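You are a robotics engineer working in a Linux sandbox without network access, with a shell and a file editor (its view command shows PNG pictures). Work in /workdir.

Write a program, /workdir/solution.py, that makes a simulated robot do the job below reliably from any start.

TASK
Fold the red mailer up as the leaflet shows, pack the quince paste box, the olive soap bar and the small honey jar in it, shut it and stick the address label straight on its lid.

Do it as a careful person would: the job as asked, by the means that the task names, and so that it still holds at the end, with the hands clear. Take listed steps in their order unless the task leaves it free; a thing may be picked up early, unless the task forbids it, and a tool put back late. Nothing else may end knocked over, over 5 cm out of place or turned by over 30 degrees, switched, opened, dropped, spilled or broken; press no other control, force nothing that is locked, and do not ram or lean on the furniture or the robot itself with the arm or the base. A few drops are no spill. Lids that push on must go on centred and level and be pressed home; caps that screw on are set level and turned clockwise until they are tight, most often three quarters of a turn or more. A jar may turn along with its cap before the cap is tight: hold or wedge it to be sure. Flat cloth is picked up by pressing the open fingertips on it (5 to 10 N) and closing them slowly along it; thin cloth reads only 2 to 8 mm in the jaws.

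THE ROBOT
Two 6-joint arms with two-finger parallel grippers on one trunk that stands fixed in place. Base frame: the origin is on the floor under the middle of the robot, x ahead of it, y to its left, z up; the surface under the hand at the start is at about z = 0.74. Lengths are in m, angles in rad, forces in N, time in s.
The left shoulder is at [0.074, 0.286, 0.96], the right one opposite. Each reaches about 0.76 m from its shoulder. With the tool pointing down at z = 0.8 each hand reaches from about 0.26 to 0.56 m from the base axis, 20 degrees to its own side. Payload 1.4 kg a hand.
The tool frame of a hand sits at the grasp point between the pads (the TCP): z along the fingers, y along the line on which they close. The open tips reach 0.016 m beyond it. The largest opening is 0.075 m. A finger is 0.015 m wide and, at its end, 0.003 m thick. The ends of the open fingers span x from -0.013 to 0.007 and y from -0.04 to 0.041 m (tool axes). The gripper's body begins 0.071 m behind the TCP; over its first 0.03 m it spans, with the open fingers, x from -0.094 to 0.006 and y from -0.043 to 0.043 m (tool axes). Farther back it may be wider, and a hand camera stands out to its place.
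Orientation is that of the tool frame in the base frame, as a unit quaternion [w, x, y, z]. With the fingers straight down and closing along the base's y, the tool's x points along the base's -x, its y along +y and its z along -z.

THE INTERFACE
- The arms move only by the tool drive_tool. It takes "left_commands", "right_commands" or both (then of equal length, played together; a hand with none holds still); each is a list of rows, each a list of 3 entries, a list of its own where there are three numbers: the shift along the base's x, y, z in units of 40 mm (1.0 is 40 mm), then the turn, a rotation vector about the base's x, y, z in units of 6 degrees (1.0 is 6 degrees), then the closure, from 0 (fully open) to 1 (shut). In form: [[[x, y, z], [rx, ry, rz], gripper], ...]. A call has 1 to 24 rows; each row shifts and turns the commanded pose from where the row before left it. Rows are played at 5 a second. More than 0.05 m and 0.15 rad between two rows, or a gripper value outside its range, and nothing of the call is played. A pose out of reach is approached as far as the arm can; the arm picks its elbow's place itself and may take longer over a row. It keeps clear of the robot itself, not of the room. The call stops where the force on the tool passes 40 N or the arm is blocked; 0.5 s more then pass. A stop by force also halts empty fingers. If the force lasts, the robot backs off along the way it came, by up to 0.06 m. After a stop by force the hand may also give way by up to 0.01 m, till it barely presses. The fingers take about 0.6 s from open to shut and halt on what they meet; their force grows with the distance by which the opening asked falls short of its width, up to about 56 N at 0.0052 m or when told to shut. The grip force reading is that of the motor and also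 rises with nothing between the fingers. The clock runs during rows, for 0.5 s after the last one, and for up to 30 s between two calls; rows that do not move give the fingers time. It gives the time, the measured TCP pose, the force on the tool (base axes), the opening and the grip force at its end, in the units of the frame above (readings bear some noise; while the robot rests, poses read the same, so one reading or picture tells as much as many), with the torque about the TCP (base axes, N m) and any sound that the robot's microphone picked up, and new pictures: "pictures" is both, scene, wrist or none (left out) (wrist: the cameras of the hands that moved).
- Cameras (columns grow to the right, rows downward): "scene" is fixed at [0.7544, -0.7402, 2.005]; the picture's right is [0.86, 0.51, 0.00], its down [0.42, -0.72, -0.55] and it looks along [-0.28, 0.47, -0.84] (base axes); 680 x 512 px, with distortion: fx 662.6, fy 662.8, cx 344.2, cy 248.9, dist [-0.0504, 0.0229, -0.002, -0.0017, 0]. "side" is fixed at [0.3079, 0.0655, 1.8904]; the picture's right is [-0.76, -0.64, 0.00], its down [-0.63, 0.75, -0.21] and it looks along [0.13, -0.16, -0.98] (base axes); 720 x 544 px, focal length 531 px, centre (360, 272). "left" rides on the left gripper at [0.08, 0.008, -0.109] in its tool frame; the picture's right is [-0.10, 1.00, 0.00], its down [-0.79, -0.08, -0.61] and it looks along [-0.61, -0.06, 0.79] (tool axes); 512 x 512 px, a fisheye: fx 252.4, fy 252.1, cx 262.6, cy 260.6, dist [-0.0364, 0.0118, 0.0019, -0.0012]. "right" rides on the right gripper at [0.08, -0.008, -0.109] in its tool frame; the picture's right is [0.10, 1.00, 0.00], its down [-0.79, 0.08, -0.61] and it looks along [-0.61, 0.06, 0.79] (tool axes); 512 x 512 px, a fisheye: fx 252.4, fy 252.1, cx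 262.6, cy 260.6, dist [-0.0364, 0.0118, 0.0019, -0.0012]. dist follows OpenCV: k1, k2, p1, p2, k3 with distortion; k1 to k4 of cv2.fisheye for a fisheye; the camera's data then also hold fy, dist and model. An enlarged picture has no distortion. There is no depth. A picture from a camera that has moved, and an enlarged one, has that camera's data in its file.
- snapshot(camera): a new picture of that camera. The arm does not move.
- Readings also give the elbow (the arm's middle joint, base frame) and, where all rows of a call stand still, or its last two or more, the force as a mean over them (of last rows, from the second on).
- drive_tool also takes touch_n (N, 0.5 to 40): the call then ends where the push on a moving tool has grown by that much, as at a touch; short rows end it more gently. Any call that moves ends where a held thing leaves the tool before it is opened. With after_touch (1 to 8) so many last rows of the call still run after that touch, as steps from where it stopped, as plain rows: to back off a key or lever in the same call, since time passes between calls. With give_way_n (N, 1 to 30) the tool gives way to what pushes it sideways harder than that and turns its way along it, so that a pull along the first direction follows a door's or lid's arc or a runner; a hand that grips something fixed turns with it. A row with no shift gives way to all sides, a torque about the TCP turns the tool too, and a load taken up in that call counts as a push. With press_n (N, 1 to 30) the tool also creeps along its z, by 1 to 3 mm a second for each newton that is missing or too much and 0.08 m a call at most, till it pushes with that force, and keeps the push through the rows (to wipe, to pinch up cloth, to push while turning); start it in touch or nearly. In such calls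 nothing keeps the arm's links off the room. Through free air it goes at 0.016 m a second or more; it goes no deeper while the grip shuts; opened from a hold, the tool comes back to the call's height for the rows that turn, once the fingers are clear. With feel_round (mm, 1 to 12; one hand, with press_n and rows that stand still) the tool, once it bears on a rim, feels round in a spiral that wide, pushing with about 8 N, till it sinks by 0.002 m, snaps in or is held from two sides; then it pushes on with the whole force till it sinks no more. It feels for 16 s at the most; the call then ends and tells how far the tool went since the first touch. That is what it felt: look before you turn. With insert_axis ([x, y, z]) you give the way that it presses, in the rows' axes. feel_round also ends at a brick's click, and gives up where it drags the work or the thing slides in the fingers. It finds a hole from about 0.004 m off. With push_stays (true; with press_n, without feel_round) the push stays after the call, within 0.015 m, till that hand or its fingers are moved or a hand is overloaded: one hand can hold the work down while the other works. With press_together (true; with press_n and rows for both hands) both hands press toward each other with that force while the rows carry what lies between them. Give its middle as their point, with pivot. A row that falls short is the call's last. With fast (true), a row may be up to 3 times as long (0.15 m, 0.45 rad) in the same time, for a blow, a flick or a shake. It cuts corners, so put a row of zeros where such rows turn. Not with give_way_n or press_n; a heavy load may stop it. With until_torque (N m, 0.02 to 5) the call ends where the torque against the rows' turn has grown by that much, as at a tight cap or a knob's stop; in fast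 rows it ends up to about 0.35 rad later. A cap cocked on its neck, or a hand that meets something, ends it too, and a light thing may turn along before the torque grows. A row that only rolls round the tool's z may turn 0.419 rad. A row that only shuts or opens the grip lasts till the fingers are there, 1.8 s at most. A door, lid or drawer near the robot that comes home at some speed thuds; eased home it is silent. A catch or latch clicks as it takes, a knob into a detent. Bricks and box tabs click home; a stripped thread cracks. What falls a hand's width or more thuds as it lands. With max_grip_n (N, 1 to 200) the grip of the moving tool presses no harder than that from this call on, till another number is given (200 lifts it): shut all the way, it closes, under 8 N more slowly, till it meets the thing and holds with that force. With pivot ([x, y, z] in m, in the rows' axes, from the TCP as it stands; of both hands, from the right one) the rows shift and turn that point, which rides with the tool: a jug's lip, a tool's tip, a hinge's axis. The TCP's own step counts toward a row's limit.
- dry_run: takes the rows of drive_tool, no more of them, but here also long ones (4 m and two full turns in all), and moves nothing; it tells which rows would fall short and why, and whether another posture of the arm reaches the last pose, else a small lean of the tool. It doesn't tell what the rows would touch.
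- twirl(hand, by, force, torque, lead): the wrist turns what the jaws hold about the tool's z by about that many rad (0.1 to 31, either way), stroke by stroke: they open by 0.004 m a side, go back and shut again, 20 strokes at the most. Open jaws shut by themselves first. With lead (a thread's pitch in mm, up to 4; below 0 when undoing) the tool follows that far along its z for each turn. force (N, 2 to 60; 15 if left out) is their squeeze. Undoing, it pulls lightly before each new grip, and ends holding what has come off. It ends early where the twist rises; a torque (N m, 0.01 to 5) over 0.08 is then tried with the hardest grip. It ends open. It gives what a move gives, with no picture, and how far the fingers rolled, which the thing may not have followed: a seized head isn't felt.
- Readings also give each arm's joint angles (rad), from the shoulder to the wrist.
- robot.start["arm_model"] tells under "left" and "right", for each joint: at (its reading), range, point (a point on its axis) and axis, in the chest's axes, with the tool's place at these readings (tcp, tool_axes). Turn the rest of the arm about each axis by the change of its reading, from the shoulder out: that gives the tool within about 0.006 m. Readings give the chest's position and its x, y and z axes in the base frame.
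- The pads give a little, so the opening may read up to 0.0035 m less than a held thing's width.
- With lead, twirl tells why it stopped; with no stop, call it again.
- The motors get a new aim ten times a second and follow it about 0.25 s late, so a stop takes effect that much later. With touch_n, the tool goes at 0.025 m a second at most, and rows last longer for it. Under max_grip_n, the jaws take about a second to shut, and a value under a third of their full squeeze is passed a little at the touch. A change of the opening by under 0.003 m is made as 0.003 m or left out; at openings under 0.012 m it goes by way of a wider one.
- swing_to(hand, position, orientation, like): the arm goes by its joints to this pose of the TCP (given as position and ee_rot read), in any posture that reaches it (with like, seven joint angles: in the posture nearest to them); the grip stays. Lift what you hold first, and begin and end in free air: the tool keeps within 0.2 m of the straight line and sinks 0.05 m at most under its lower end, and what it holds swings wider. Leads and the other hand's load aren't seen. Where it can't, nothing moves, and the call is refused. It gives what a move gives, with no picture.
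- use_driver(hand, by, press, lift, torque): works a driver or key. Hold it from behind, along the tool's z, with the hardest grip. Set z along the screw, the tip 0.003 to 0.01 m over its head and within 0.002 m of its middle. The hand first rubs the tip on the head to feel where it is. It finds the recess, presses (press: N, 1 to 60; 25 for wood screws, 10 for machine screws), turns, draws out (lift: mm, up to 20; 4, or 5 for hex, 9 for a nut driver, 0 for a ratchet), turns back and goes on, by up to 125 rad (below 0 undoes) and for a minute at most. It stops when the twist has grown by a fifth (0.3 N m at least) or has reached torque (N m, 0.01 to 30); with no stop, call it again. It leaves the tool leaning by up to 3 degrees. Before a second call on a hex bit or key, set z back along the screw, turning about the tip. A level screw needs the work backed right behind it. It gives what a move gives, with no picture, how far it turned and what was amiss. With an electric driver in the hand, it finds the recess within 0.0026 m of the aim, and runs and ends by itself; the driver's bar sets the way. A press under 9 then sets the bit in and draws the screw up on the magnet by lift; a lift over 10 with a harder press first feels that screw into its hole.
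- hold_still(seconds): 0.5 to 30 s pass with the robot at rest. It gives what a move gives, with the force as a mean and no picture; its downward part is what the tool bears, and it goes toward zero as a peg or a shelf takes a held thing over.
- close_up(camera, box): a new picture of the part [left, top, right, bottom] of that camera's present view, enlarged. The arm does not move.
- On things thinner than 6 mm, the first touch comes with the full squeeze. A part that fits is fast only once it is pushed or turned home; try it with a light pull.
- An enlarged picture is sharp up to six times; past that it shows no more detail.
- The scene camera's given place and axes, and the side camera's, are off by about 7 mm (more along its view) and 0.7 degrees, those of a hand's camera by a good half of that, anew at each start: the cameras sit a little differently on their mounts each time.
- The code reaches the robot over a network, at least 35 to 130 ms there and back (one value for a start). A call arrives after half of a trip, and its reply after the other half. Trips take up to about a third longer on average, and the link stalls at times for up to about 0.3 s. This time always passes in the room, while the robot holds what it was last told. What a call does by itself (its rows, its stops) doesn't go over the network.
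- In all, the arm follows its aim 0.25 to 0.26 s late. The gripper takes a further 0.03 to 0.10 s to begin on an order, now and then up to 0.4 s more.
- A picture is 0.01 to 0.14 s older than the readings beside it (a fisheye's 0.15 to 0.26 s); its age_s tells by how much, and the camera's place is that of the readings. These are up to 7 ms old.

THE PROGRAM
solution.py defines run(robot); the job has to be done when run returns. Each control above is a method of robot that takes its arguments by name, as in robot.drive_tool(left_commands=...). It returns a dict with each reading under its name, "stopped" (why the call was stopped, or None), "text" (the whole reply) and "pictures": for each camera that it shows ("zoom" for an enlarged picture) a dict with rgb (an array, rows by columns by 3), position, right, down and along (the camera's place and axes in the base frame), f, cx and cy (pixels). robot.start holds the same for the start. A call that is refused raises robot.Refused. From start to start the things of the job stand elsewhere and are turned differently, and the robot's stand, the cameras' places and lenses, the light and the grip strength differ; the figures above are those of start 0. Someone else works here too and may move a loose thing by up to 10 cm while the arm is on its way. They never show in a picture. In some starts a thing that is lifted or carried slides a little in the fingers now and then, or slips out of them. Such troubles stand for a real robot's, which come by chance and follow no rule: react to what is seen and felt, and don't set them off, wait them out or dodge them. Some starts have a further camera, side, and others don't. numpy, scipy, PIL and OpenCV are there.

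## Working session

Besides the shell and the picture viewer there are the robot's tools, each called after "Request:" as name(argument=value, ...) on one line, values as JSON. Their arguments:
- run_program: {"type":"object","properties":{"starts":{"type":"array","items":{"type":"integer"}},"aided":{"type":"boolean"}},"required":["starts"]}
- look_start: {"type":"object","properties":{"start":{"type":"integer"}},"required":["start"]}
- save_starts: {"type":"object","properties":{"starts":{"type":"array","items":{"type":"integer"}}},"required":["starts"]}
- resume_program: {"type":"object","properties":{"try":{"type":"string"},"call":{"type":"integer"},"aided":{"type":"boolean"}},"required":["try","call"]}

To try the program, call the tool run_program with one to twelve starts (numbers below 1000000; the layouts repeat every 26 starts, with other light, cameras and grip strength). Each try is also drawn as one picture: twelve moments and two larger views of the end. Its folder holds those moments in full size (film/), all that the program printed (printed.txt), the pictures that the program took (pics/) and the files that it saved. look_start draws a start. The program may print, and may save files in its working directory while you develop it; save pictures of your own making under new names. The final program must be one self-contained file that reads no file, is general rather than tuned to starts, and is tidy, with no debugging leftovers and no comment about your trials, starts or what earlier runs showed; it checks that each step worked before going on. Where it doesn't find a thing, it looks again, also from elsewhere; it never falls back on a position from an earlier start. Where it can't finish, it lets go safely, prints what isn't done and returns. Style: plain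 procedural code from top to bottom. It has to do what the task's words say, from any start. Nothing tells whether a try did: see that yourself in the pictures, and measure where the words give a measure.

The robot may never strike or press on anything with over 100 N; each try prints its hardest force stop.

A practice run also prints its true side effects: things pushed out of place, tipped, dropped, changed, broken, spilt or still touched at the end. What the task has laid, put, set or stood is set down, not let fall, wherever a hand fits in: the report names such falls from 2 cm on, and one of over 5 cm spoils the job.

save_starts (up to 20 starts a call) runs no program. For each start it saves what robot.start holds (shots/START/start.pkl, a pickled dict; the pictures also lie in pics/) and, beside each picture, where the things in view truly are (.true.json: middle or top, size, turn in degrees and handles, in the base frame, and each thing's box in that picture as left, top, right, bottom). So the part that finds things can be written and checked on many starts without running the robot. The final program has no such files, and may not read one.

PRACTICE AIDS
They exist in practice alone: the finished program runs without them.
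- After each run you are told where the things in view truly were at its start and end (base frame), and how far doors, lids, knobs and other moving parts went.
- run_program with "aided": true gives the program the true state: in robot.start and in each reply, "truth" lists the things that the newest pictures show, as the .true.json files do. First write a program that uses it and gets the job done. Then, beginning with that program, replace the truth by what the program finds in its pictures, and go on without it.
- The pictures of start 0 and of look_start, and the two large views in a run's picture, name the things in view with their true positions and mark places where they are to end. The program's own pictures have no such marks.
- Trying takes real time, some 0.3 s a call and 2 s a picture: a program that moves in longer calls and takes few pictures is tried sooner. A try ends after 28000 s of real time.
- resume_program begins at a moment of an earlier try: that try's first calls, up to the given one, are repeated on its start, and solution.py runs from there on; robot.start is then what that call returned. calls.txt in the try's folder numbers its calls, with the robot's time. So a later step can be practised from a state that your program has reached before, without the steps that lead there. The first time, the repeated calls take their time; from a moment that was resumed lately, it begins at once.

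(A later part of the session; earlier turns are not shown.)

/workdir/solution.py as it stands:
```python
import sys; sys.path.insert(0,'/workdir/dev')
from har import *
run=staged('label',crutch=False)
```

View /tmp/m.png

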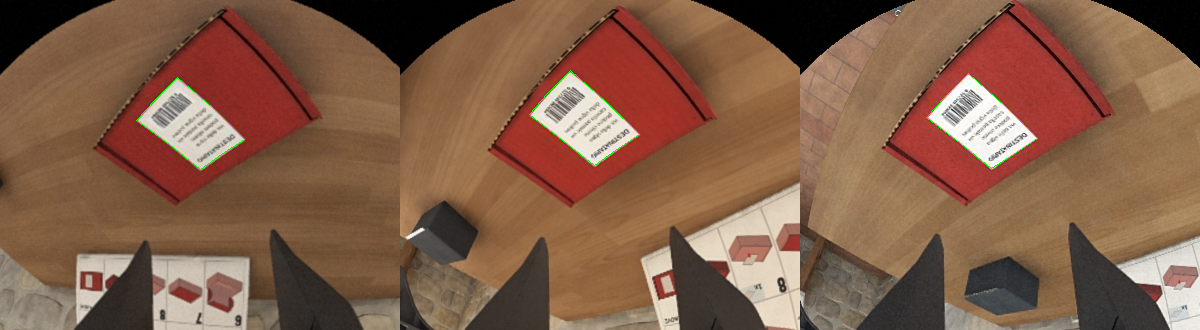

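```bash
cd /workdir; ls; ls src dev; wc -l src/*; cat src/g_label.py
```

```text
build.py
dev
geo.py
ov.py
pics
runs
shots
solution.py
src
start0
dev:
__pycache__
b1.py
body.pkl
cal6.pkl
core.py
curl.py
d1.py
d10.py
d2.py
d3.py
d4.py
d5.py
d6.py
d7.py
d8.py
d9.py
dbg.py
dry.py
ed.py
err6.pkl
exp_carry.py
exp_walls.py
exp_walls2.py
fold.py
g1.py
g2.py
g3.py
g4.py
g5.py
g6.py
geo2.py
geom.py
har.py
kin.py
label.py
labreach.py
lagfit.py
lay.py
lg.py
mont.py
moved.py
mt.py
o1.py
o2.py
o3.py
o4.py
o5.py
prog.py
prog_090.py
rb.py
rect.py
rv.py
seekreg.py
show.py
shut.py
shut_ok073.py
shut_old1.py
shut_old2.py
shutreach.py
sm.py
t1.py
t2.py
t3.py
t4.py
t5.py
t6.py
t7.py
t8.py
t9.py
v1.py
v2.py
v3.py
vis.py

src:
a_core.py
b_vision.py
c_flat.py
d_goods.py
e_fold.py
f_shut.py
g_label.py
h_run.py
   408 src/a_core.py
   355 src/b_vision.py
   141 src/c_flat.py
   243 src/d_goods.py
   505 src/e_fold.py
   208 src/f_shut.py
   175 src/g_label.py
    97 src/h_run.py
  2132 total


# ---------------------------------------------------------------- the label
# The right hand takes it by its near end; flip tells on which side of the fingers the camera is then.

LID_TOP, NIP, LAYING_PITCH = 66, 27, 32


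def on_label(middle, yaw, flip, pitch, along=-NIP, up=0.0, opening=0.0, back=0.0):
    """The jaws over and under a level label, so many mm along it and up from its middle."""
    R = down(yaw, 90 - pitch) @ about(Z, 90 * flip)
    return way_point(middle + (vec(*along * heading(yaw), up) - back * R[:, 2]) * MM, R, closure(opening), 0 * Z)


def choose_label_grip(place):
    """The flip and the pitch with which the label is best reached."""
    options = []
    for flip in -1, 1:
        for pitch in range(15, 71, 5):
            points = [on_label(top_of(LABEL, place), place[2], flip, pitch, *step) for step in ((-NIP, 0, 0, 35), (), (-15, 80))]
            room = min(margin('right', point['p'], point['R']) for point in points)
            if room > 1:
                options.append((2 * min(room, 10) - abs(pitch - 30) - 3 * flip, flip, pitch))
    if not options:
        raise Trouble('the label cannot be reached')
    return max(options)[1:]


def labelling_place(flip):
    return vec(0.435, S['stages']['shut'][1], -88 if flip < 0 else -52)


def lies_for_label(flip):
    off = S['mailer'][:3] - labelling_place(flip)
    return np.linalg.norm(off[:2]) < 0.022 and abs(wrap(off[2])) < 9


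def beside_box(hand, s, z, push=0.0):
    return way_point(at_side(hand, s, 0, z), mirrored(hand, 0, 28, 33), 1, side_way(hand, (-push, 0, 0)))


def shove(place):
    """Takes the shut box between both hands and slides it to a place."""
    both = lambda *steps: {hand: [beside_box(hand, *step) for step in steps] for hand in HANDS}
    go_to({hand: beside_box(hand, 135, 100) for hand in HANDS})
    follow(both((120, 35)))
    settle(*HANDS, within=0.002)
    follow(both((103, 35), (103, 35, 4)), speed=0.06)
    start, paths = S['mailer'][:3].copy(), {hand: [] for hand in HANDS}
    for share in np.linspace(0, 1, 9)[1:]:
        S['mailer'][:3] = start + share * vec(*(place - start)[:2], wrap(place[2] - start[2]))
        for hand in HANDS:
            paths[hand].append(beside_box(hand, 103, 35, 4))
    follow(paths, speed=0.08, rest=2)
    follow(both((103, 35), (122, 40), (135, 110)), rest=0)
    observe()


def fit_label(view, outline, starts, steps, hidden=False):
    """Fits the values of an outline to the label's white, part of which the hand may hide. None if it is not there."""
    layer = likeness(view, LABEL, outline(starts[0]).mean(0))
    layer[hidden & (view['hand'] > 0) & (layer < 0)] = 0
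    values, worth = max((climb(lambda values: cover(view, [outline(values)], layer), start, steps) for start in starts),
                        key=lambda result: result[1])
    if worth < 0.55 * cover(view, [outline(values)], np.ones_like(layer)):
        return None
    blue = cv2.morphologyEx(view['rgb'][..., 2], cv2.MORPH_CLOSE, np.ones((5, 5)))

    def contrast(values):
        corners = outline(values)
        pixels = project(view, np.linspace(corners, np.roll(corners, -1, 0), 12)[1:-1])
        normals = np.gradient(pixels, axis=0)[..., ::-1] * (1, -1)
        normals *= np.sign(((pixels - pixels.mean((0, 1))) * normals).sum()) / np.linalg.norm(normals, axis=-1, keepdims=True)
        return (sample(blue, pixels - 1.2 * normals) - sample(blue, pixels + 1.2 * normals)).sum()

    return climb(contrast, values, steps / 2)[0]


def take_label(flip, pitch):
    """Measures the label from close by, pinches the end that overhangs the feeder, and peels it off."""
    middle, yaw, opening = top_of(LABEL, S['things'][LABEL]), S['things'][LABEL][2], np.interp(pitch, (25, 60), (32, 44))
    at = lambda *step: on_label(middle, yaw, flip, pitch, *step)
    go_to({'right': at(-NIP, 45, opening, 35)})
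    follow({'right': [at(-NIP, 15, opening, 35)]}, speed=0.08, rest=2)
    view = photograph('right')
    axes = tool_axes(middle - view['p'], Z) * MM
    off = fit_label(view, lambda off: middle + axes @ off[:3] + oblong(85, 60) * MM @ about(Z, yaw + off[3]).T, [np.zeros(4)],
                    vec(3, 3, 5, 3))
    if off is None or np.abs(off).max() > 20:
        raise Balked('the label has moved')
    middle, yaw = middle + axes @ off[:3], yaw + off[3]
    nip = NIP - 3 - 2 * min(S['label_tries'], 3)
    for back in 25, 0:
        follow({'right': [at(-nip, 2, opening, back)]}, speed=0.06)
        settle('right', within=0.002, tries=2)
    follow({'right': [at(-nip, 2)]}, rest=4, max_grip_n=20)
    S.update(carried=LABEL, taken=(at(-nip, 2), flip), label_tries=S['label_tries'] + 1)
    follow({'right': [at(3 - nip, 20), at(13 - nip, 40), at(13 - nip, 90)]}, speed=0.04, carrying=True)


def over_lid(x, y, z, opening=42, roll=0.0):
    return way_point(spot(x, y, LID_TOP + z), held(0, 25, roll), closure(opening), 0 * Z, corner(25))


def look_at_lid():
    go_to({'left': gaze(spot(0, 15, LID_TOP), held(50, 20, -10), 0.24)}, rest=2)
    return photograph('left')


def label_offset(yaw):
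    """How the label lies in the fingers: along and across (mm) and turned, from where it should. None if it is not there."""
    tilt = about(Z, yaw) @ about(Y, LAYING_PITCH + 6)
    outline = lambda off: tip('right') + (oblong(85, 60) @ about(Z, off[2]).T + vec(NIP + off[0], off[1], 0)) * MM @ tilt.T
    return fit_label(look_at_lid(), outline, [vec(0, 0, turned) for turned in (0, -25, 25)], vec(4, 4, 6), True)


def lay_label(flip):
    """Lowers the label on the lid, far end first; the left hand pins it while the right draws out from under it."""
    off, yaw = np.zeros(3), S['mailer'][2] + 90
    pin = lambda x, y, z: over_lid(x, y, z, 0, -27 if flip > 0 else -3)

    def at(*step):
        middle = spot(0, 4, LID_TOP) - about(Z, yaw - off[2]) @ vec(*off[:2], 0) * MM
        return on_label(middle, yaw - off[2], flip, LAYING_PITCH, *step)

    go_to({'right': at(-17, 100)}, carrying=True)
    for _ in range(3):
        follow({'right': [at(-17, 60)]}, carrying=True)
        settle('right')
        before, off = off, label_offset(yaw - off[2])
        if off is None:
            S['carried'] = None
            raise Balked('the label is not in the fingers')
        if np.abs(off - before).max() < 2.5:
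            break
    go_to({'left': pin(-110, 70, 90)})
    for step in (-17, 52), (-17, 42), (-23, 25), (-28, 10), (-28, 5):
        follow({'right': [at(*step)]}, speed=0.04)
        if step[1] > 50:
            settle('right')
    S['things'].pop(LABEL, None)
    follow({'left': [pin(0, 24, 40), pin(0, 24, 20)]})
    settle('left', within=0.002)
    follow({'left': touch_down(spot(0, 24, LID_TOP), 8, corner(25))[1:]}, rest=3)
    follow({'right': [at(-28, 8, 8)]}, rest=2, max_grip_n=200)
    S['carried'] = None
    follow({'right': [at(-50, 10, 8), at(-60, 30, 8), at(-62, 70, 8)]}, speed=0.04, rest=0)
    follow({'left': [pin(0, 24, 0), pin(0, 24, 25)]}, rest=0)
    stow('right')


def press_label():
    """Dabs the label down all over with the open fingertips, and sees where it sticks."""
    for x, y in (0, 10), (0, -10), (-19, -12), (-19, 12), (19, 12), (19, -12):
        follow({'left': [over_lid(x, y, 15)]}, rest=0)
        follow({'left': touch_down(spot(x, y, LID_TOP), 12, corner(25))[2:]}, rest=3)
        follow({'left': [over_lid(x, y, 0), over_lid(x, y, 15)]}, rest=0)
    follow({'left': [over_lid(0, 0, 80)]}, rest=0)
    observe({'lid': 90})
    S['stuck'] = seek(look_at_lid(), LABEL, spot(0, 0), 0.06, LID_TOP - THINGS[LABEL]['levels'][0])
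    stow('left')


def put_label_on():
    if LABEL in S['things'] and not S['carried']:
        flip, pitch = choose_label_grip(find(LABEL))
        stow('right')
        if not lies_for_label(flip):
            return shove(labelling_place(flip))
        take_label(flip, pitch)
    if S['carried']:
        lay_label(S['taken'][1])
    else:
        go_to({'left': over_lid(0, 0, 80)})
    press_label()
```

```bash
cd /workdir; cat src/h_run.py; cat dev/har.py; cat build.py
```

```text
# ---------------------------------------------------------------- the job

def clear_the_table():
    if not S['rounds']:
        calibrate(9)
    for name in THINGS:
        find(name)
        stand_by(THINGS[name]['hand'])
    plan_stages()
    for name in GOODS:
        persist(f'the {name} stays in the way', lambda: not in_the_way(name, S['things'][name]), park, name)
        stow(THINGS[name]['hand'])
    observe()


def raise_walls():
    persist('the blank does not come to lie ready', lambda: angle('back') > 20 or blank_ready(2) and angle('front') >= 10 and angle('tuck') > 8,
            prepare_blank, creases=('front', 'tuck'), tries=30)
    persist('the back wall does not stand', lambda: angle('back') > 80, raise_back_wall, creases=('back', 'lid'))
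    persist('the front wall does not stand', lambda: angle('front') > 80, raise_front_wall, creases=('front',))


def turn_in_ears():
    persist('the mailer does not turn round', lambda: lies_at('ears'), carry, 'ears')
    for hand in HANDS:
        persist(f'the {hand} flap does not come off the table', lambda: angle(hand + ' inner') > 7, bend_inner_wall, hand,
                creases=(hand + ' inner',))
    for hand in 'right', 'left':
        persist(f'the {hand} ears do not stay in', lambda: ears_in(hand), fold_ears, hand,
                creases=(hand + ' front ear', hand + ' back ear'))


def lock_sides():
    for hand, stage in ('left', 'wall'), ('right', 'shut'):
        persist(f'the {hand} wall does not lock', lambda: locked(hand), fold_side, hand,
                creases=(hand + ' outer', hand + ' top', hand + ' inner'), tries=5)
        persist('the box does not come to its place', lambda: lies_at(stage), carry, stage)


def pack_goods():
    for name in GOODS:
        persist(f'the {name} is not in the box', lambda: name in S['packed'], pack, name, tries=10)


def shut_box():
    persist('the box does not come to its place', lambda: gape() < 70 or lies_at('shut'), carry, 'shut')
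    for hand in HANDS:
        persist(f'the {hand} wing does not stay bent', lambda: angle(hand + ' wing') > 55, crease_wing, hand, creases=(hand + ' wing',))
    persist('the tuck flap does not stay bent', lambda: angle('tuck') > 45, crease_tuck, creases=('tuck', 'lid'))
    persist('the wings do not go in', lambda: gape() < 62, enter_wings, creases=('lid', 'left wing', 'right wing'))
    persist('the lid does not shut', lambda: gape() < 5, shut_lid, creases=('tuck', 'lid'))


def stick_label():
    persist('the label is not on the lid', lambda: S['stuck'] is not None, put_label_on, tries=7)
    if abs(wrap(S['stuck'][2] - S['mailer'][2] - 90, 180)) > 8:
        raise Trouble('the label is not straight')


def carry_out(stage):
    """Does a stage of the job; held up between two steps, it takes the hands away and goes on."""
    for _ in range(3):
        try:
            return stage()
        except Balked:
            back_off()
    raise Trouble('the arms are held up again and again')


def give_up():
    """Leaves nothing in the hands, and the hands clear of the work."""
    try:
        if S['carried'] == LABEL:
            point = S['taken'][0]
            go_to({'right': {**point, 'p': point['p'] + 0.08 * Z}})
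            follow({'right': [point, way_point(grip=closure(20))]}, speed=0.05, rest=3)
            S['carried'] = None
        back_off()
    except (Trouble, Balked, S['robot'].Refused):
        print('The hands could not be taken away.')


def run(robot):
    begin(robot)
    to_do = {clear_the_table: 'making room', raise_walls: 'the front and back walls', turn_in_ears: 'the ears',
             lock_sides: 'the side walls', pack_goods: 'packing', shut_box: 'shutting the lid', stick_label: 'the label'}
    try:
        for stage in list(to_do):
            carry_out(stage)
            del to_do[stage]
    except (Trouble, robot.Refused) as trouble:
        give_up()
        print(f'Stopped, as {trouble}. Not done: {", ".join(to_do.values())}.')
        return
    print('The mailer is folded, packed, shut and labelled.')
"""dev harness around prog.py"""
import pickle,time,sys,functools,traceback,glob,os,builtins
import numpy as np, cv2
import prog as P
from prog import *
np.set_printoptions(precision=1,suppress=True,linewidth=220)
SHORT=dict(zip(['front','back','left front ear','right front ear','left back ear','right back ear','left outer','left top','left inner','right outer','right top','right inner','lid','left wing','right wing','tuck'],'F B lf rf lb rb LO LT LI RO RT RI lid lw rw tk'.split()))
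TRUE=dict(zip(SHORT,['front wall','back wall','left front ear','right front ear','left back ear','right back ear','left outer wall','left wall top','left inner wall','right outer wall','right wall top','right inner wall','lid','left lid wing','right lid wing','tuck flap']))
H={'shots':[],'log':[],'out':[]}
def print(*a,**k):
    if H.get('live'): H['out'].append(' '.join(str(x) for x in a)); open('out.txt','w').write('\n'.join(H['out'])+'\n')
    else: builtins.print(*a,**k)
class Spy:
    def __init__(s,robot,n0=0): s._r=robot; s.n=n0; s.start=robot.start; s.Refused=robot.Refused; s.truth={}; s.t0=time.time(); s.note(robot.start)
    def note(s,r):
        for t in r.pop('truth',[]): s.truth[t['name'].replace('red mailer ','')]=dict(t,n=s.n)
    def __getattr__(s,k):
        f=getattr(s._r,k)
        def g(**a):
            r=f(**a); s.n+=1; s.note(r)
            if k=='snapshot': H['picture']=r['pictures'][a['camera']]
            if r.get('stopped'): print('  !! call',s.n,where(),r['stopped'][11:75],[r[h+'_ft_force'] for h in HANDS] if 'limit' in r['stopped'] else '')
            for line in r.get('text','').split('\n'):
                if 'out of reach' in line and k!='dry_run': print('  !! call',s.n,where(),line[:200])
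                elif k in('drive_tool','hold_still') and not line.startswith(('left','right','chest','time','stopped','stops so')) and line.strip(): print('  ~~ call',s.n,where(),line[:100])
            if k=='drive_tool': H['log'].append((s.n,where(),r['time_s'],{h:(true_chain(S[h],np.array(r[h+'_joint angles'])[JOINTS])[0]-aimed(h)[0],r[h+'_gripper_width']) for h in HANDS},true_text(),r.get('left_joint angles'),r.get('right_joint angles'),{h:dict({k:np.copy(S[h][k]) for k in('aim','sent','way','trim','push','errors')},force=r[h+'_ft_force'],rows=a.get(h+'_commands')) for h in HANDS},r.get('stopped')))
            return r
        return g
PLUMB={'g','send','follow','move','go_to','travel','settle','photograph','wrapped','<listcomp>','<dictcomp>','where','attempt','take_up_pose','<lambda>','shot'}
def where():
    fr=[f for f in traceback.extract_stack() if f.filename.endswith(('prog.py','solution.py')) and f.name not in PLUMB]
    return f'{fr[-1].name}:{fr[-1].lineno}' if fr else ''
def true_state():
    T=S['robot'].truth; m=T.get('red mailer'); x=np.full(19,np.nan)
    if not m: return x
    x[:3]=*m['centre'][:2],m['yaw']
    for k,v in TRUE.items():
        if v in T and T[v]['n']>=m['n']-1: x[SLOT[k]]=T[v]['now']
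    return x
def angle_text(x): return ' '.join(f'{v}={x[SLOT[k]]:.0f}' for k,v in SHORT.items() if abs(x[SLOT[k]])>.5)
def true_text():
    x=true_state(); return '' if np.isnan(x[0]) else f'[{x[0]*1000:.0f} {x[1]*1000:.0f} {x[2]:.0f}] '+angle_text(x)
def ck(name):
    d={k:v for k,v in S.items() if k!='robot'}; d['n']=S['robot'].n; d['gauge']=H.get('gauge')
    d['stage']=name; pickle.dump(d,open(f'ck_{name}.pkl','wb')); print(f'== ck {name} call {d["n"]} t={S["reading"].get("time_s")} real={time.time()-S["robot"].t0:.0f}',flush=True)
def hook(name,after):
    f=getattr(P,name)
    @functools.wraps(f)
    def wrapped(*a,**k):
        r=f(*a,**k); after(r,*a,**k); return r
    setattr(P,name,wrapped)
def keep(view,camera):
    H['shots'].append(dict(n=S['robot'].n,tag=where(),camera=camera,picture=H['picture'],gains=np.median(S['gains'][camera],0),meta={k:view[k] for k in('arm','q','way','mount','p','R') if k in view},truth=dict(S['robot'].truth),true=true_state(),belief=S.get('mailer',np.zeros(19)).copy(),arm={k:np.copy(S[camera][k]) for k in('aim','trim','way','sent','errors')} if camera in HANDS else None))
hook('photograph',keep)
def main(f,resume=None):
    def run(robot):
        H['shots'].clear(); H['log'].clear()
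        if resume:
            d=pickle.load(open(resume,'rb')); S.clear(); S.update(d); H['gauge']=d.get('gauge'); S['robot']=Spy(robot,d['n'])
            if 'left_position' in robot.start: S['reading']={**S['reading'],**robot.start}
        else: P.begin(Spy(robot))
        try: f(S['robot'])
        except Exception as e: print(''.join(traceback.format_tb(e.__traceback__)[-3:]),repr(e))
        finally:
            pickle.dump(H['shots'],open('shots.pkl','wb')); pickle.dump(H['log'],open('log.pkl','wb')); ck('z')
    return run
def load_view(s):
    v=new_view(s['picture'],s.get('gains',1.0)); v.update(s['meta']); return v

def to_belief(x):
    b,t=H['gauge']; dy=wrap(b[2]-t[2]); x=x.copy(); x[:2]=b[:2]+(about(Z,dy)@vec(*(x[:2]-t[:2]),0))[:2]; x[2]+=dy; return x
def caller():
    return '/'.join(f.name for f in traceback.extract_stack() if f.filename.endswith('prog.py') and f.name not in PLUMB|{'persist','carry_out','observe','measure_mailer'})[-40:]
def measured(fit,views,state,slots,wide=False):
    H['shots'][-1]['asked']=(len(views),state.copy(),list(slots),wide)
    t=true_state(); s=f'{S["robot"].n} {caller().split("/",1)[-1]} n{fit["fitting"]} {fit["share"]:.2f}'
    if np.isnan(t[0]) or H.get('gauge') is None: return print(s,f'<{fit["state"][0]*1000:.0f} {fit["state"][1]*1000:.0f} {fit["state"][2]:.0f}>',angle_text(fit['state']))
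    t=to_belief(t); e=fit['state']-t; e[2]=wrap(e[2])
    print(s,f'e({e[0]*1000:.0f} {e[1]*1000:.0f} {e[2]:.1f})',' '.join(f'{v}{e[SLOT[k]]:+.0f}' for k,v in SHORT.items() if abs(e[SLOT[k]])>3.5),short_true())
    if H.get('crutch'):
        bad=np.abs(e)>np.r_[.008,.008,3,[7]*16]
        if bad.any() or fit['share']<=.55: print('   crutch'); fit['state']=np.where(np.isnan(t),state,t); fit['state'][2]=state[2]+wrap(t[2]-state[2]); fit['share']=1; fit['fitting']=200
def short_true():
    x=true_state(); old=H.get('last',np.zeros(19)); ch=np.abs(x-old)>1.5; H['last']=np.where(ch,x,old)
    return f'[{x[0]*1000:.0f} {x[1]*1000:.0f} {x[2]:.0f}] '+' '.join(f'{v}={x[SLOT[k]]:.0f}' for k,v in SHORT.items() if ch[SLOT[k]])
hook('measure_mailer',measured)
def found(place,name):
    t=S['robot'].truth.get(name); s=f'{S["robot"].n} found {name[:6]} {place*[1000,1000,1]}'
    if t and H.get('gauge') is not None:
        e=place-to_belief(vec(*t['centre'][:2],t['yaw']+90*(name==LABEL))); s+=f' e({e[0]*1000:.0f} {e[1]*1000:.0f} {wrap(e[2],180)*(name!=JAR):.1f})'
    print(s)
hook('find',found)
def gauge(r,*a):
    t=true_state()
    if not np.isnan(t[0]): H['gauge']=S['mailer'][:3].copy(),t[:3]; print('gauge',(H['gauge'][0]-t[:3])*[1000,1000,1])
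hook('calibrate',gauge)
def balk(s,*a): print('  balk',S['robot'].n,where(),*a); Exception.__init__(s,*a)
P.Balked.__init__=balk
hook('lift_edge',lambda r,*a:r or print('  edge missed'))
STAGES=[('cal',lambda:P.calibrate(9))]+[(k,lambda f=f:P.carry_out(getattr(P,f))) for k,f in dict(clear='clear_the_table',walls='raise_walls',ears='turn_in_ears',sides='lock_sides',packed='pack_goods',shut='shut_box',label='stick_label').items()]
DEFAULTS=dict(clicks=0,label_tries=0,stuck=None,carried=None,gains={k:[np.ones(3)] for k in('left','right','scene')})
def lab():
    t=S['robot'].truth.get('address label'); return f"label {(np.array(t['centre'])*1000).round()} y{t['yaw']} t{t['tilt']} z{t['foot_top_z']} n{t['n']}" if t else ''
hook('fit_label',lambda r,*a:print(S['robot'].n,'offset',r,lab()))
hook('take_label',lambda r,*a:print(S['robot'].n,'took',a,width('right'),lab()))
hook('press_label',lambda r,*a:print(S['robot'].n,'stuck',S['stuck'] if S['stuck'] is None else S['stuck']*[1000,1000,1],lab(),true_text()[:16]))
def staged(until='label',crutch=False,extra=None,at=None):
    def run(robot):
        H.update(shots=[],log=[],out=[],live=True,crutch=crutch,gauge=None); names=[k for k,_ in STAGES]; first=0
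        if robot.start.get('time_s',0)>0:
            for f in ['/workdir/runs/'+at+'.pkl'] if at else sorted(glob.glob('/workdir/runs/*/ck_*.pkl'),reverse=True)[:600]:
                d=pickle.load(open(f,'rb'))
                if at: break
                if d.get('stage') in names and all(d['reading'].get(k)==robot.start.get(k) for k in('time_s','left_joint angles','right_joint angles')): break
            else: builtins.print('no checkpoint',robot.start.get('time_s')); return
            S.clear(); S.update(DEFAULTS); S.update(d); H['gauge']=d['gauge']; S['robot']=Spy(robot,d['n']); S['reading']={**S['reading'],**robot.start}; first=names.index(d['stage'])+1; print('resumed',f)
        else: P.begin(Spy(robot))
        try:
            for k,f in STAGES[first:names.index(until)+1]: f(); ck(k)
            if extra: extra()
            builtins.print('done',until)
        except Exception as e:
            print('>'.join(f'{f.name}:{f.lineno}' for f in traceback.extract_tb(e.__traceback__)[2:]),repr(e)); builtins.print(repr(e))
        finally:
            pickle.dump(H['shots'],open('shots.pkl','wb')); pickle.dump(H['log'],open('log.pkl','wb')); ck('z')
    return run
def zoom(p,half,name,camera='scene'):
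    v=new_view(S['robot'].start['pictures'][camera],1.0) if 'scene_view' not in H and camera in S['robot'].start.get('pictures',{}) else H.get('scene_view') or photograph(camera)
    H['scene_view']=v; c=project(v,p); h=half*v['f']/np.linalg.norm(p-v['p'])
    r=S['robot'].close_up(camera=camera,box=[int(c[0]-h),int(c[1]-h),int(c[0]+h),int(c[1]+h)]); cv2.imwrite(name+'.png',r['pictures']['zoom']['rgb'][:,:,::-1])
def shot(camera,name): cv2.imwrite(name+'.png',S['robot'].snapshot(camera=camera)['pictures'][camera]['rgb'][:,:,::-1])
import glob
open('/workdir/dev/prog.py','w').write(''.join(open(f).read() for f in sorted(glob.glob('/workdir/src/*.py'))))
```

```bash
cd /workdir; cat src/a_core.py
```

```text
import re
from itertools import product

import cv2
import numpy as np
from scipy.ndimage import map_coordinates
from scipy.optimize import least_squares
from scipy.spatial.transform import Rotation

HANDS = ('left', 'right')
OTHER = dict(left='right', right='left')
OUT = dict(left=-1, right=1)
TABLE = 0.74
MM = 1e-3
X, Y, Z = np.eye(3)
S = {}


class Trouble(Exception):
    """The job cannot go on."""


class Balked(Exception):
    """A step did not go as planned and has to be begun again."""


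# ---------------------------------------------------------------- geometry

def vec(*parts):
    return np.array(parts, float)


def unit(v):
    return np.asarray(v, float) / np.linalg.norm(v)


def cross(a, b):
    return np.stack([a[..., 1] * b[..., 2] - a[..., 2] * b[..., 1],
                     a[..., 2] * b[..., 0] - a[..., 0] * b[..., 2],
                     a[..., 0] * b[..., 1] - a[..., 1] * b[..., 0]], -1)


def turn(v):
    """Rotation matrix of a rotation vector."""
    return cv2.Rodrigues(np.asarray(v, float))[0]


def turn_of(R):
    return Rotation.from_matrix(R).as_rotvec()


def about(axis, degrees):
    return turn(np.asarray(axis, float) * np.radians(degrees))


def nearest_rotation(M):
    u, _, vt = np.linalg.svd(M)
    return u @ vt


def wrap(degrees, period=360.0):
    return (degrees + period / 2) % period - period / 2


def heading(degrees):
    return vec(np.cos(np.radians(degrees)), np.sin(np.radians(degrees)))


def bearing(v):
    return np.degrees(np.arctan2(v[1], v[0]))


def tool_axes(along, closing):
    """Tool orientation with the fingers along one direction, closing along another."""
    z = unit(along)
    y = unit(closing - z * (z @ closing))
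    return np.column_stack([cross(y, z), y, z])


def down(yaw=0.0, lean=0.0, roll=0.0):
    """Fingers down, the back of the hand toward yaw; lean swings the tips that way, roll to its left."""
    return about(Z, yaw) @ about(X, roll) @ about(Y, -lean) @ np.diag([-1.0, 1.0, -1.0])


# ---------------------------------------------------------------- arm model

JOINTS = [0, 1, 3, 4, 5, 6]
STIFFNESS = vec(80, 80, 80, 10, 10, 10)
BACKLASH = vec(2.1, 1.4, 0.8, 1.6, 2.1, 4.1) * 1e-3
SAG = vec(0, 3.5, 0, 9.0, 9.0, 0) * 1e-3
# A joint trails its order by its friction and is off it by a bias; both grow with the torque of the hand's weight.
FRICTION = np.array([(5.5, 2, 9, 15.5, 12.5, 14.5), (0, 5.8, 3, 0, 12, 0)]) * 1e-3
BIAS = np.array([(1, 5.5, -4.3, 1.5, 0.5, 0), (0, -2.2, 0, 0, -9, 0)]) * 1e-3
# An arm's errors are its joints' offsets, its foot's turn and shift, and its camera's shift and turn.
USUAL_ERRORS = np.r_[np.zeros(6), 0, -0.02, 0, 0, 0, -0.003, np.zeros(6)]
ERROR_SPREAD = np.repeat([0.008, 0.04, 0.009, 0.006, 0.004, 0.005], 3)


def new_arm(start, hand):
    model, chest = start['arm_model'][hand], np.array(start['chest position'])
    axes = np.array(model['axis'])[JOINTS]
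    low, high = np.array(model['range'])[JOINTS].T
    arm = dict(hand=hand, at=np.array(model['at'])[JOINTS], low=low, high=high,
               points=np.array(model['point'])[JOINTS] + chest,
               axes=axes / np.linalg.norm(axes, axis=1)[:, None],
               tcp=np.array(model['tcp']) + chest, R=nearest_rotation(np.array(model['tool_axes']).T),
               errors=USUAL_ERRORS, way=np.zeros(6), trim=np.zeros(6), grip=0.0, push=np.zeros(3), twist=np.zeros(3))
    arm['aim'] = np.array(start[hand + '_joint angles'])[JOINTS]
    arm['sent'] = arm['aim'].copy()
    arm['goal'] = true_chain(arm, arm['aim'])[:2]
    return arm


def chain(arm, q):
    """Tool pose, joint points and joint axes of the ideal arm."""
    R, t = np.eye(3), np.zeros(3)
    points, axes = np.empty((6, 3)), np.empty((6, 3))
    for i in range(6):
        points[i], axes[i] = R @ arm['points'][i] + t, R @ arm['axes'][i]
        R = R @ turn(arm['axes'][i] * (q[i] - arm['at'][i]))
        t = points[i] - R @ arm['points'][i]
    return R @ arm['tcp'] + t, R @ arm['R'], points, axes


def weight_torques(p, R, points, axes):
    return (axes * cross(p + R @ vec(-0.044, 0, -0.1) - points, -9.0 * Z)).sum(1)


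def true_chain(arm, q, way=None, errors=None):
    """The same for the real arm, with its joint offsets, backlash, sag and mounting error."""
    errors = arm['errors'] if errors is None else errors
    way = arm['way'] if way is None else way
    p, R, points, axes = chain(arm, q + errors[:6] - BACKLASH * way + SAG * weight_torques(*chain(arm, q)))
    B, foot = turn(errors[6:9]), arm['points'][0]
    shift = foot + errors[9:12] - B @ foot
    return B @ p + shift, B @ R, points @ B.T + shift, axes @ B.T


def solve_joints(arm, p, R, seed=None):
    """Joint readings at which the real tool has this pose, and by how far it is missed."""
    q = (arm['aim'] if seed is None else seed).copy()
    for _ in range(30):
        at, axes_now, points, axes = true_chain(arm, q)
        miss = np.r_[p - at, 0.1 * turn_of(R @ axes_now.T)]
        if np.linalg.norm(miss) < 1e-4:
            break
        J = np.vstack([cross(axes, at - points).T, 0.1 * axes.T])
        free = np.ones(6, bool)
        for _ in range(2):
            step = free * (J.T @ np.linalg.solve((J * free) @ J.T + 2e-5 * np.eye(6), miss))
            free &= ~(((q <= arm['low'] + 0.0301) & (step < 0)) | ((q >= arm['high'] - 0.0301) & (step > 0)))
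        moved = np.clip(q + step * min(1.0, 0.4 / (np.abs(step).max() + 1e-9)), arm['low'] + 0.03, arm['high'] - 0.03)
        if np.abs(moved - q).max() < 1e-4:
            break
        q = moved
    return q, np.linalg.norm(miss)


def joints(hand):
    return np.array(S['reading'][hand + '_joint angles'])[JOINTS]


def pose(hand):
    """Where the tool really is."""
    return true_chain(S[hand], joints(hand))[:2]


def aimed(hand):
    """Where the tool was last told to be."""
    return S[hand]['goal']


def width(hand):
    return S['reading'][hand + '_gripper_width']


def force(hand):
    return np.array(S['reading'].get(hand + '_mean force', S['reading'][hand + '_ft_force']))


# ---------------------------------------------------------------- moving

TIP = vec(-0.002, 0, 0.014)
EYE = vec(0.08, 0, -0.109)
TRUNK = 0.211, 0.934


def order(arm, goal, push, twist):
    """Motor order that brings the tool to a pose against the joints' friction and adds a push and twist there."""
    q = solve_joints(arm, *goal)[0]
    way = np.clip(arm['way'] + (q - arm['aim']) / 0.004, -1, 1)
    arm['trim'] = arm['trim'] * np.exp(-np.abs(q - arm['aim']) / 0.1 - np.abs(way - arm['way']))
    q = q + BACKLASH * (way - arm['way'])
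    arm.update(aim=q, way=way, goal=goal, push=push, twist=twist)
    p, R, points, axes = true_chain(arm, q)
    load = weight_torques(p, R, points, axes)
    lag = way * (FRICTION[0] + FRICTION[1] * np.abs(load)) + BIAS[0] + BIAS[1] * load
    wanted = q + lag + arm['trim'] + (cross(axes, p - points) @ push + axes @ twist) / STIFFNESS
    return np.clip(wanted, arm['low'] + 0.002, arm['high'] - 0.002)


def take_note(reply):
    S['reading'] = reply
    S['clicks'] += sum(line.count('click') for line in reply['text'].split('\n') if line.startswith('heard'))


def send(orders, grips, carrying=False, **options):
    """Plays joint orders of one or both arms as rows of drive_tool."""
    aims, rows = {hand: [] for hand in orders}, {hand: [] for hand in orders}
    for i in range(len(next(iter(orders.values())))):
        parts = 1
        for hand in orders:
            p0, R0 = chain(S[hand], S[hand]['sent'])[:2]
            p1, R1 = chain(S[hand], orders[hand][i])[:2]
            size = max(np.linalg.norm(p1 - p0) / 0.046, np.linalg.norm(turn_of(R1 @ R0.T)) / 0.14)
            parts = max(parts, int(np.ceil(size)))
        for hand in orders:
            p0, R0 = chain(S[hand], S[hand]['sent'])[:2]
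            for q in np.linspace(S[hand]['sent'], orders[hand][i], parts + 1)[1:]:
                p1, R1 = chain(S[hand], q)[:2]
                aims[hand].append(q)
                rows[hand].append([((p1 - p0) / 0.04).tolist(), (np.degrees(turn_of(R1 @ R0.T)) / 6).tolist(),
                                   float(np.clip(grips[hand][i], 0, 1))])
                p0, R0 = p1, R1
            S[hand]['sent'], S[hand]['grip'] = orders[hand][i], grips[hand][i]
    count = len(next(iter(rows.values())))
    for i in range(0, count, 24):
        extra = {key: value for key, value in options.items() if key != 'pictures' or i + 24 >= count}
        take_note(S['robot'].drive_tool(**{hand + '_commands': rows[hand][i:i + 24] for hand in rows}, **extra))
        stop = S['reading']['stopped'] or ''
        short = [hand for hand in orders if hand + ' hand out of reach' in S['reading']['text']]
        if 'left the tool' in stop and not carrying:
            row = re.search(r'row (\d+)', stop)
            done = min(i + (int(row[1]) if row else 24), count - 1)
            orders = {hand: aims[hand][done:] if hand in aims else [S[hand]['sent']] * (count - done) for hand in HANDS}
            grips = {hand: [r[2] for r in rows[hand][done:]] if hand in rows else [S[hand]['grip']] * (count - done)
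                     for hand in HANDS}
            for hand in HANDS:
                take_up_pose(hand)
            return send(orders, grips, **options)
        if stop or short:
            for hand in HANDS if stop else short:
                take_up_pose(hand)
                S[hand].update(aim=joints(hand), goal=pose(hand), way=np.zeros(6), trim=np.zeros(6), push=0 * Z, twist=0 * Z)
            raise Balked('the arm was held up')


def take_up_pose(hand):
    """After a stop or a row that fell short: makes the measured pose the commanded one, so that this is known again."""
    now, S[hand]['sent'] = S['reading'], joints(hand)
    try:
        take_note(S['robot'].swing_to(hand=hand, position=now[hand + '_position'], orientation=now[hand + '_ee_rot'],
                                      like=now[hand + '_joint angles']))
    except S['robot'].Refused:
        pass


def way_point(p=None, R=None, grip=None, push=None, at=TIP, twist=None):
    """Brings the point at (tool axes) to p and pushes with it; what is left out stays as it is."""
    return dict(p=p, R=R, grip=grip, push=push, at=at, twist=twist)


def off_the_body(p, R, at):
    """The attitude R, tilted about the point p as far as it takes to keep the hand's camera off the robot's trunk."""
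    for _ in range(2):
        camera = R @ (EYE - at)
        if p[2] + camera[2] < TRUNK[1] and camera[2] > 0.04:
            R = turn(Y * max(0, TRUNK[0] - p[0] - camera[0]) / camera[2]) @ R
    return R


def follow(paths, speed=0.12, rest=1, late=False, **options):
    """Moves one or both tools in step through their way points, in straight lines."""
    orders, grips = {hand: [] for hand in paths}, {hand: [] for hand in paths}
    for i in range(max(len(path) for path in paths.values())):
        legs, count = {}, 1
        for hand, path in paths.items():
            if i >= len(path):
                continue
            arm, at = S[hand], path[i]['at']
            p, R = arm['goal']
            a = dict(p=p + R @ at, R=R, grip=(grips[hand] or [arm['grip']])[-1], push=arm['push'], twist=arm['twist'])
            b = {**a, **{key: value for key, value in path[i].items() if value is not None}}
            if path[i]['push'] is not None and path[i]['twist'] is None:
                b['twist'] = cross(b['R'] @ at, b['push'])
            legs[hand] = a, b, turn_of(b['R'] @ R.T)
            size = max(np.linalg.norm(b['p'] - a['p']), 0.25 * np.linalg.norm(legs[hand][2]))
            count = max(count, int(np.ceil(max(size / (0.2 * speed), np.linalg.norm(b['push'] - a['push']) / 6) - 0.01)))
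        for t in np.arange(1, count + 1) / count:
            for hand in paths:
                if hand not in legs:
                    orders[hand].append((orders[hand] or [S[hand]['sent']])[-1])
                    grips[hand].append((grips[hand] or [S[hand]['grip']])[-1])
                    continue
                a, b, spin = legs[hand]
                now = {key: a[key] + t * (b[key] - a[key]) for key in ('p', 'grip', 'push', 'twist')}
                R = off_the_body(now['p'], turn(t * spin) @ a['R'], b['at'])
                orders[hand].append(order(S[hand], (now['p'] - R @ b['at'], R), now['push'], now['twist']))
                grips[hand].append(now['grip'])
    for hand in paths:
        orders[hand] += orders[hand][-1:] * rest
        grips[hand] += grips[hand][-1:] * rest
        if late:
            grips[hand] = [S[hand]['grip']] + grips[hand][:-2] + grips[hand][-1:]
    return send(orders, grips, **options)


def move(hand, p=None, R=None, grip=None, push=None, at=TIP, **options):
    return follow({hand: [way_point(p, R, grip, push, at)]}, **options)


def settle(*hands, within=0.001, tries=3):
    """Takes out what friction has left of the error, in free air."""
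    for _ in range(tries):
        orders = {}
        for hand in hands:
            arm = S[hand]
            if np.linalg.norm(pose(hand)[0] - aimed(hand)[0]) < within:
                continue
            error = arm['aim'] - joints(hand)
            back = (np.abs(error) > 0.0025) & (error * arm['way'] < 0)
            arm['trim'] = np.where(back, 0.0, arm['trim'] + error * (error * arm['way'] >= 0))
            arm['way'] = np.where(back, np.sign(error), arm['way'])
            arm['trim'] -= back * 0.002 * arm['way']
            arm['aim'] = solve_joints(arm, *arm['goal'])[0]
            orders[hand] = [order(arm, arm['goal'], arm['push'], arm['twist'])] * 2
        if not orders:
            return
        send(orders, {hand: [S[hand]['grip']] * 2 for hand in orders})


def tip(hand, at=TIP):
    p, R = pose(hand)
    return p + R @ at


def closure(opening):
    return 1 - opening / 75.0


def corner(lean):
    """The lowest point of the fingertips when the hand leans by so much."""
    return vec(np.interp(lean, [-4, 4], [-0.009, 0.006]), 0, 0.014)


def azimuth(hand, p):
    return bearing(p - S[hand]['points'][0])


def distance(hand, p):
    return np.linalg.norm((p - S[hand]['points'][0])[:2])


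def reach(hand, p, R, at=TIP, slack=0.001):
    """Joint readings for this pose, or None."""
    seed = vec(np.radians(azimuth(hand, p)) * S[hand]['axes'][0][2], 0.5, 1.4, 1.2, 1.57, 0)
    q, miss = solve_joints(S[hand], p - R @ at, R, seed)
    return q if miss < slack else None


def margin(hand, p, R, at=TIP):
    """Degrees that the tightest joint has left in this pose; below 0 where the arm cannot or may not go there."""
    q = reach(hand, p, R, at)
    camera = p + R @ (EYE - at)
    if q is None or (camera[0] < TRUNK[0] and camera[2] < TRUNK[1]):
        return -1.0
    return np.degrees(np.minimum(q - S[hand]['low'], S[hand]['high'] - q).min())


def balls(hand, q):
    """Hand and forearm as spheres: centres and radii."""
    p, R, points, _ = true_chain(S[hand], q)
    on_tool = np.array([(-44, 0, -90), (-25, 0, -40), (-2, 0, 6), (80, 0, -115), (-64, 65, -45), (-64, -65, -45)]) * MM
    centres = np.vstack([p + on_tool @ R.T, points[3:], np.linspace(points[3], points[2], 6)[1:]])
    return centres, vec(30, 18, 5, 28, 10, 10, 62, 47, 50, 30, 30, 30, 30, 45) * MM


def clearance(hand, q, other=None):
    """Gap between the two arms."""
    a, radii_a = balls(hand, q)
    b, radii_b = balls(OTHER[hand], S[OTHER[hand]]['aim'] if other is None else other)
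    return (np.linalg.norm(a[:, None] - b, axis=2) - radii_a[:, None] - radii_b).min()


def route(hand, point):
    """Way points to a way point, with the wrist turning the way that its joints allow."""
    arm, at = S[hand], point['at']
    q = reach(hand, point['p'], point['R'], at, 0.02)
    if q is None:
        raise Balked('a pose is out of reach')
    p, R = aimed(hand)
    p = p + R @ at
    count = int(np.abs(q - arm['aim']).max() / 0.4) + 1
    return [way_point(p + t * (point['p'] - p), true_chain(arm, arm['aim'] + t * (q - arm['aim']))[1] if t < 1 else point['R'],
                      point['grip'], 0 * Z, at) for t in np.arange(1, count + 1) / count]


def go_to(points, rest=0, **options):
    """Moves one or both hands through free air."""
    follow({hand: route(hand, point) for hand, point in points.items()}, speed=0.22, rest=rest, **options)


def travel(hand, p, R, grip=None, at=TIP, **options):
    go_to({hand: way_point(p, R, grip, at=at)}, **options)


def stow(*hands):
    go_to({hand: way_point(vec(0.33, -0.3 * OUT[hand], 0.92), down(0)) for hand in hands})
```

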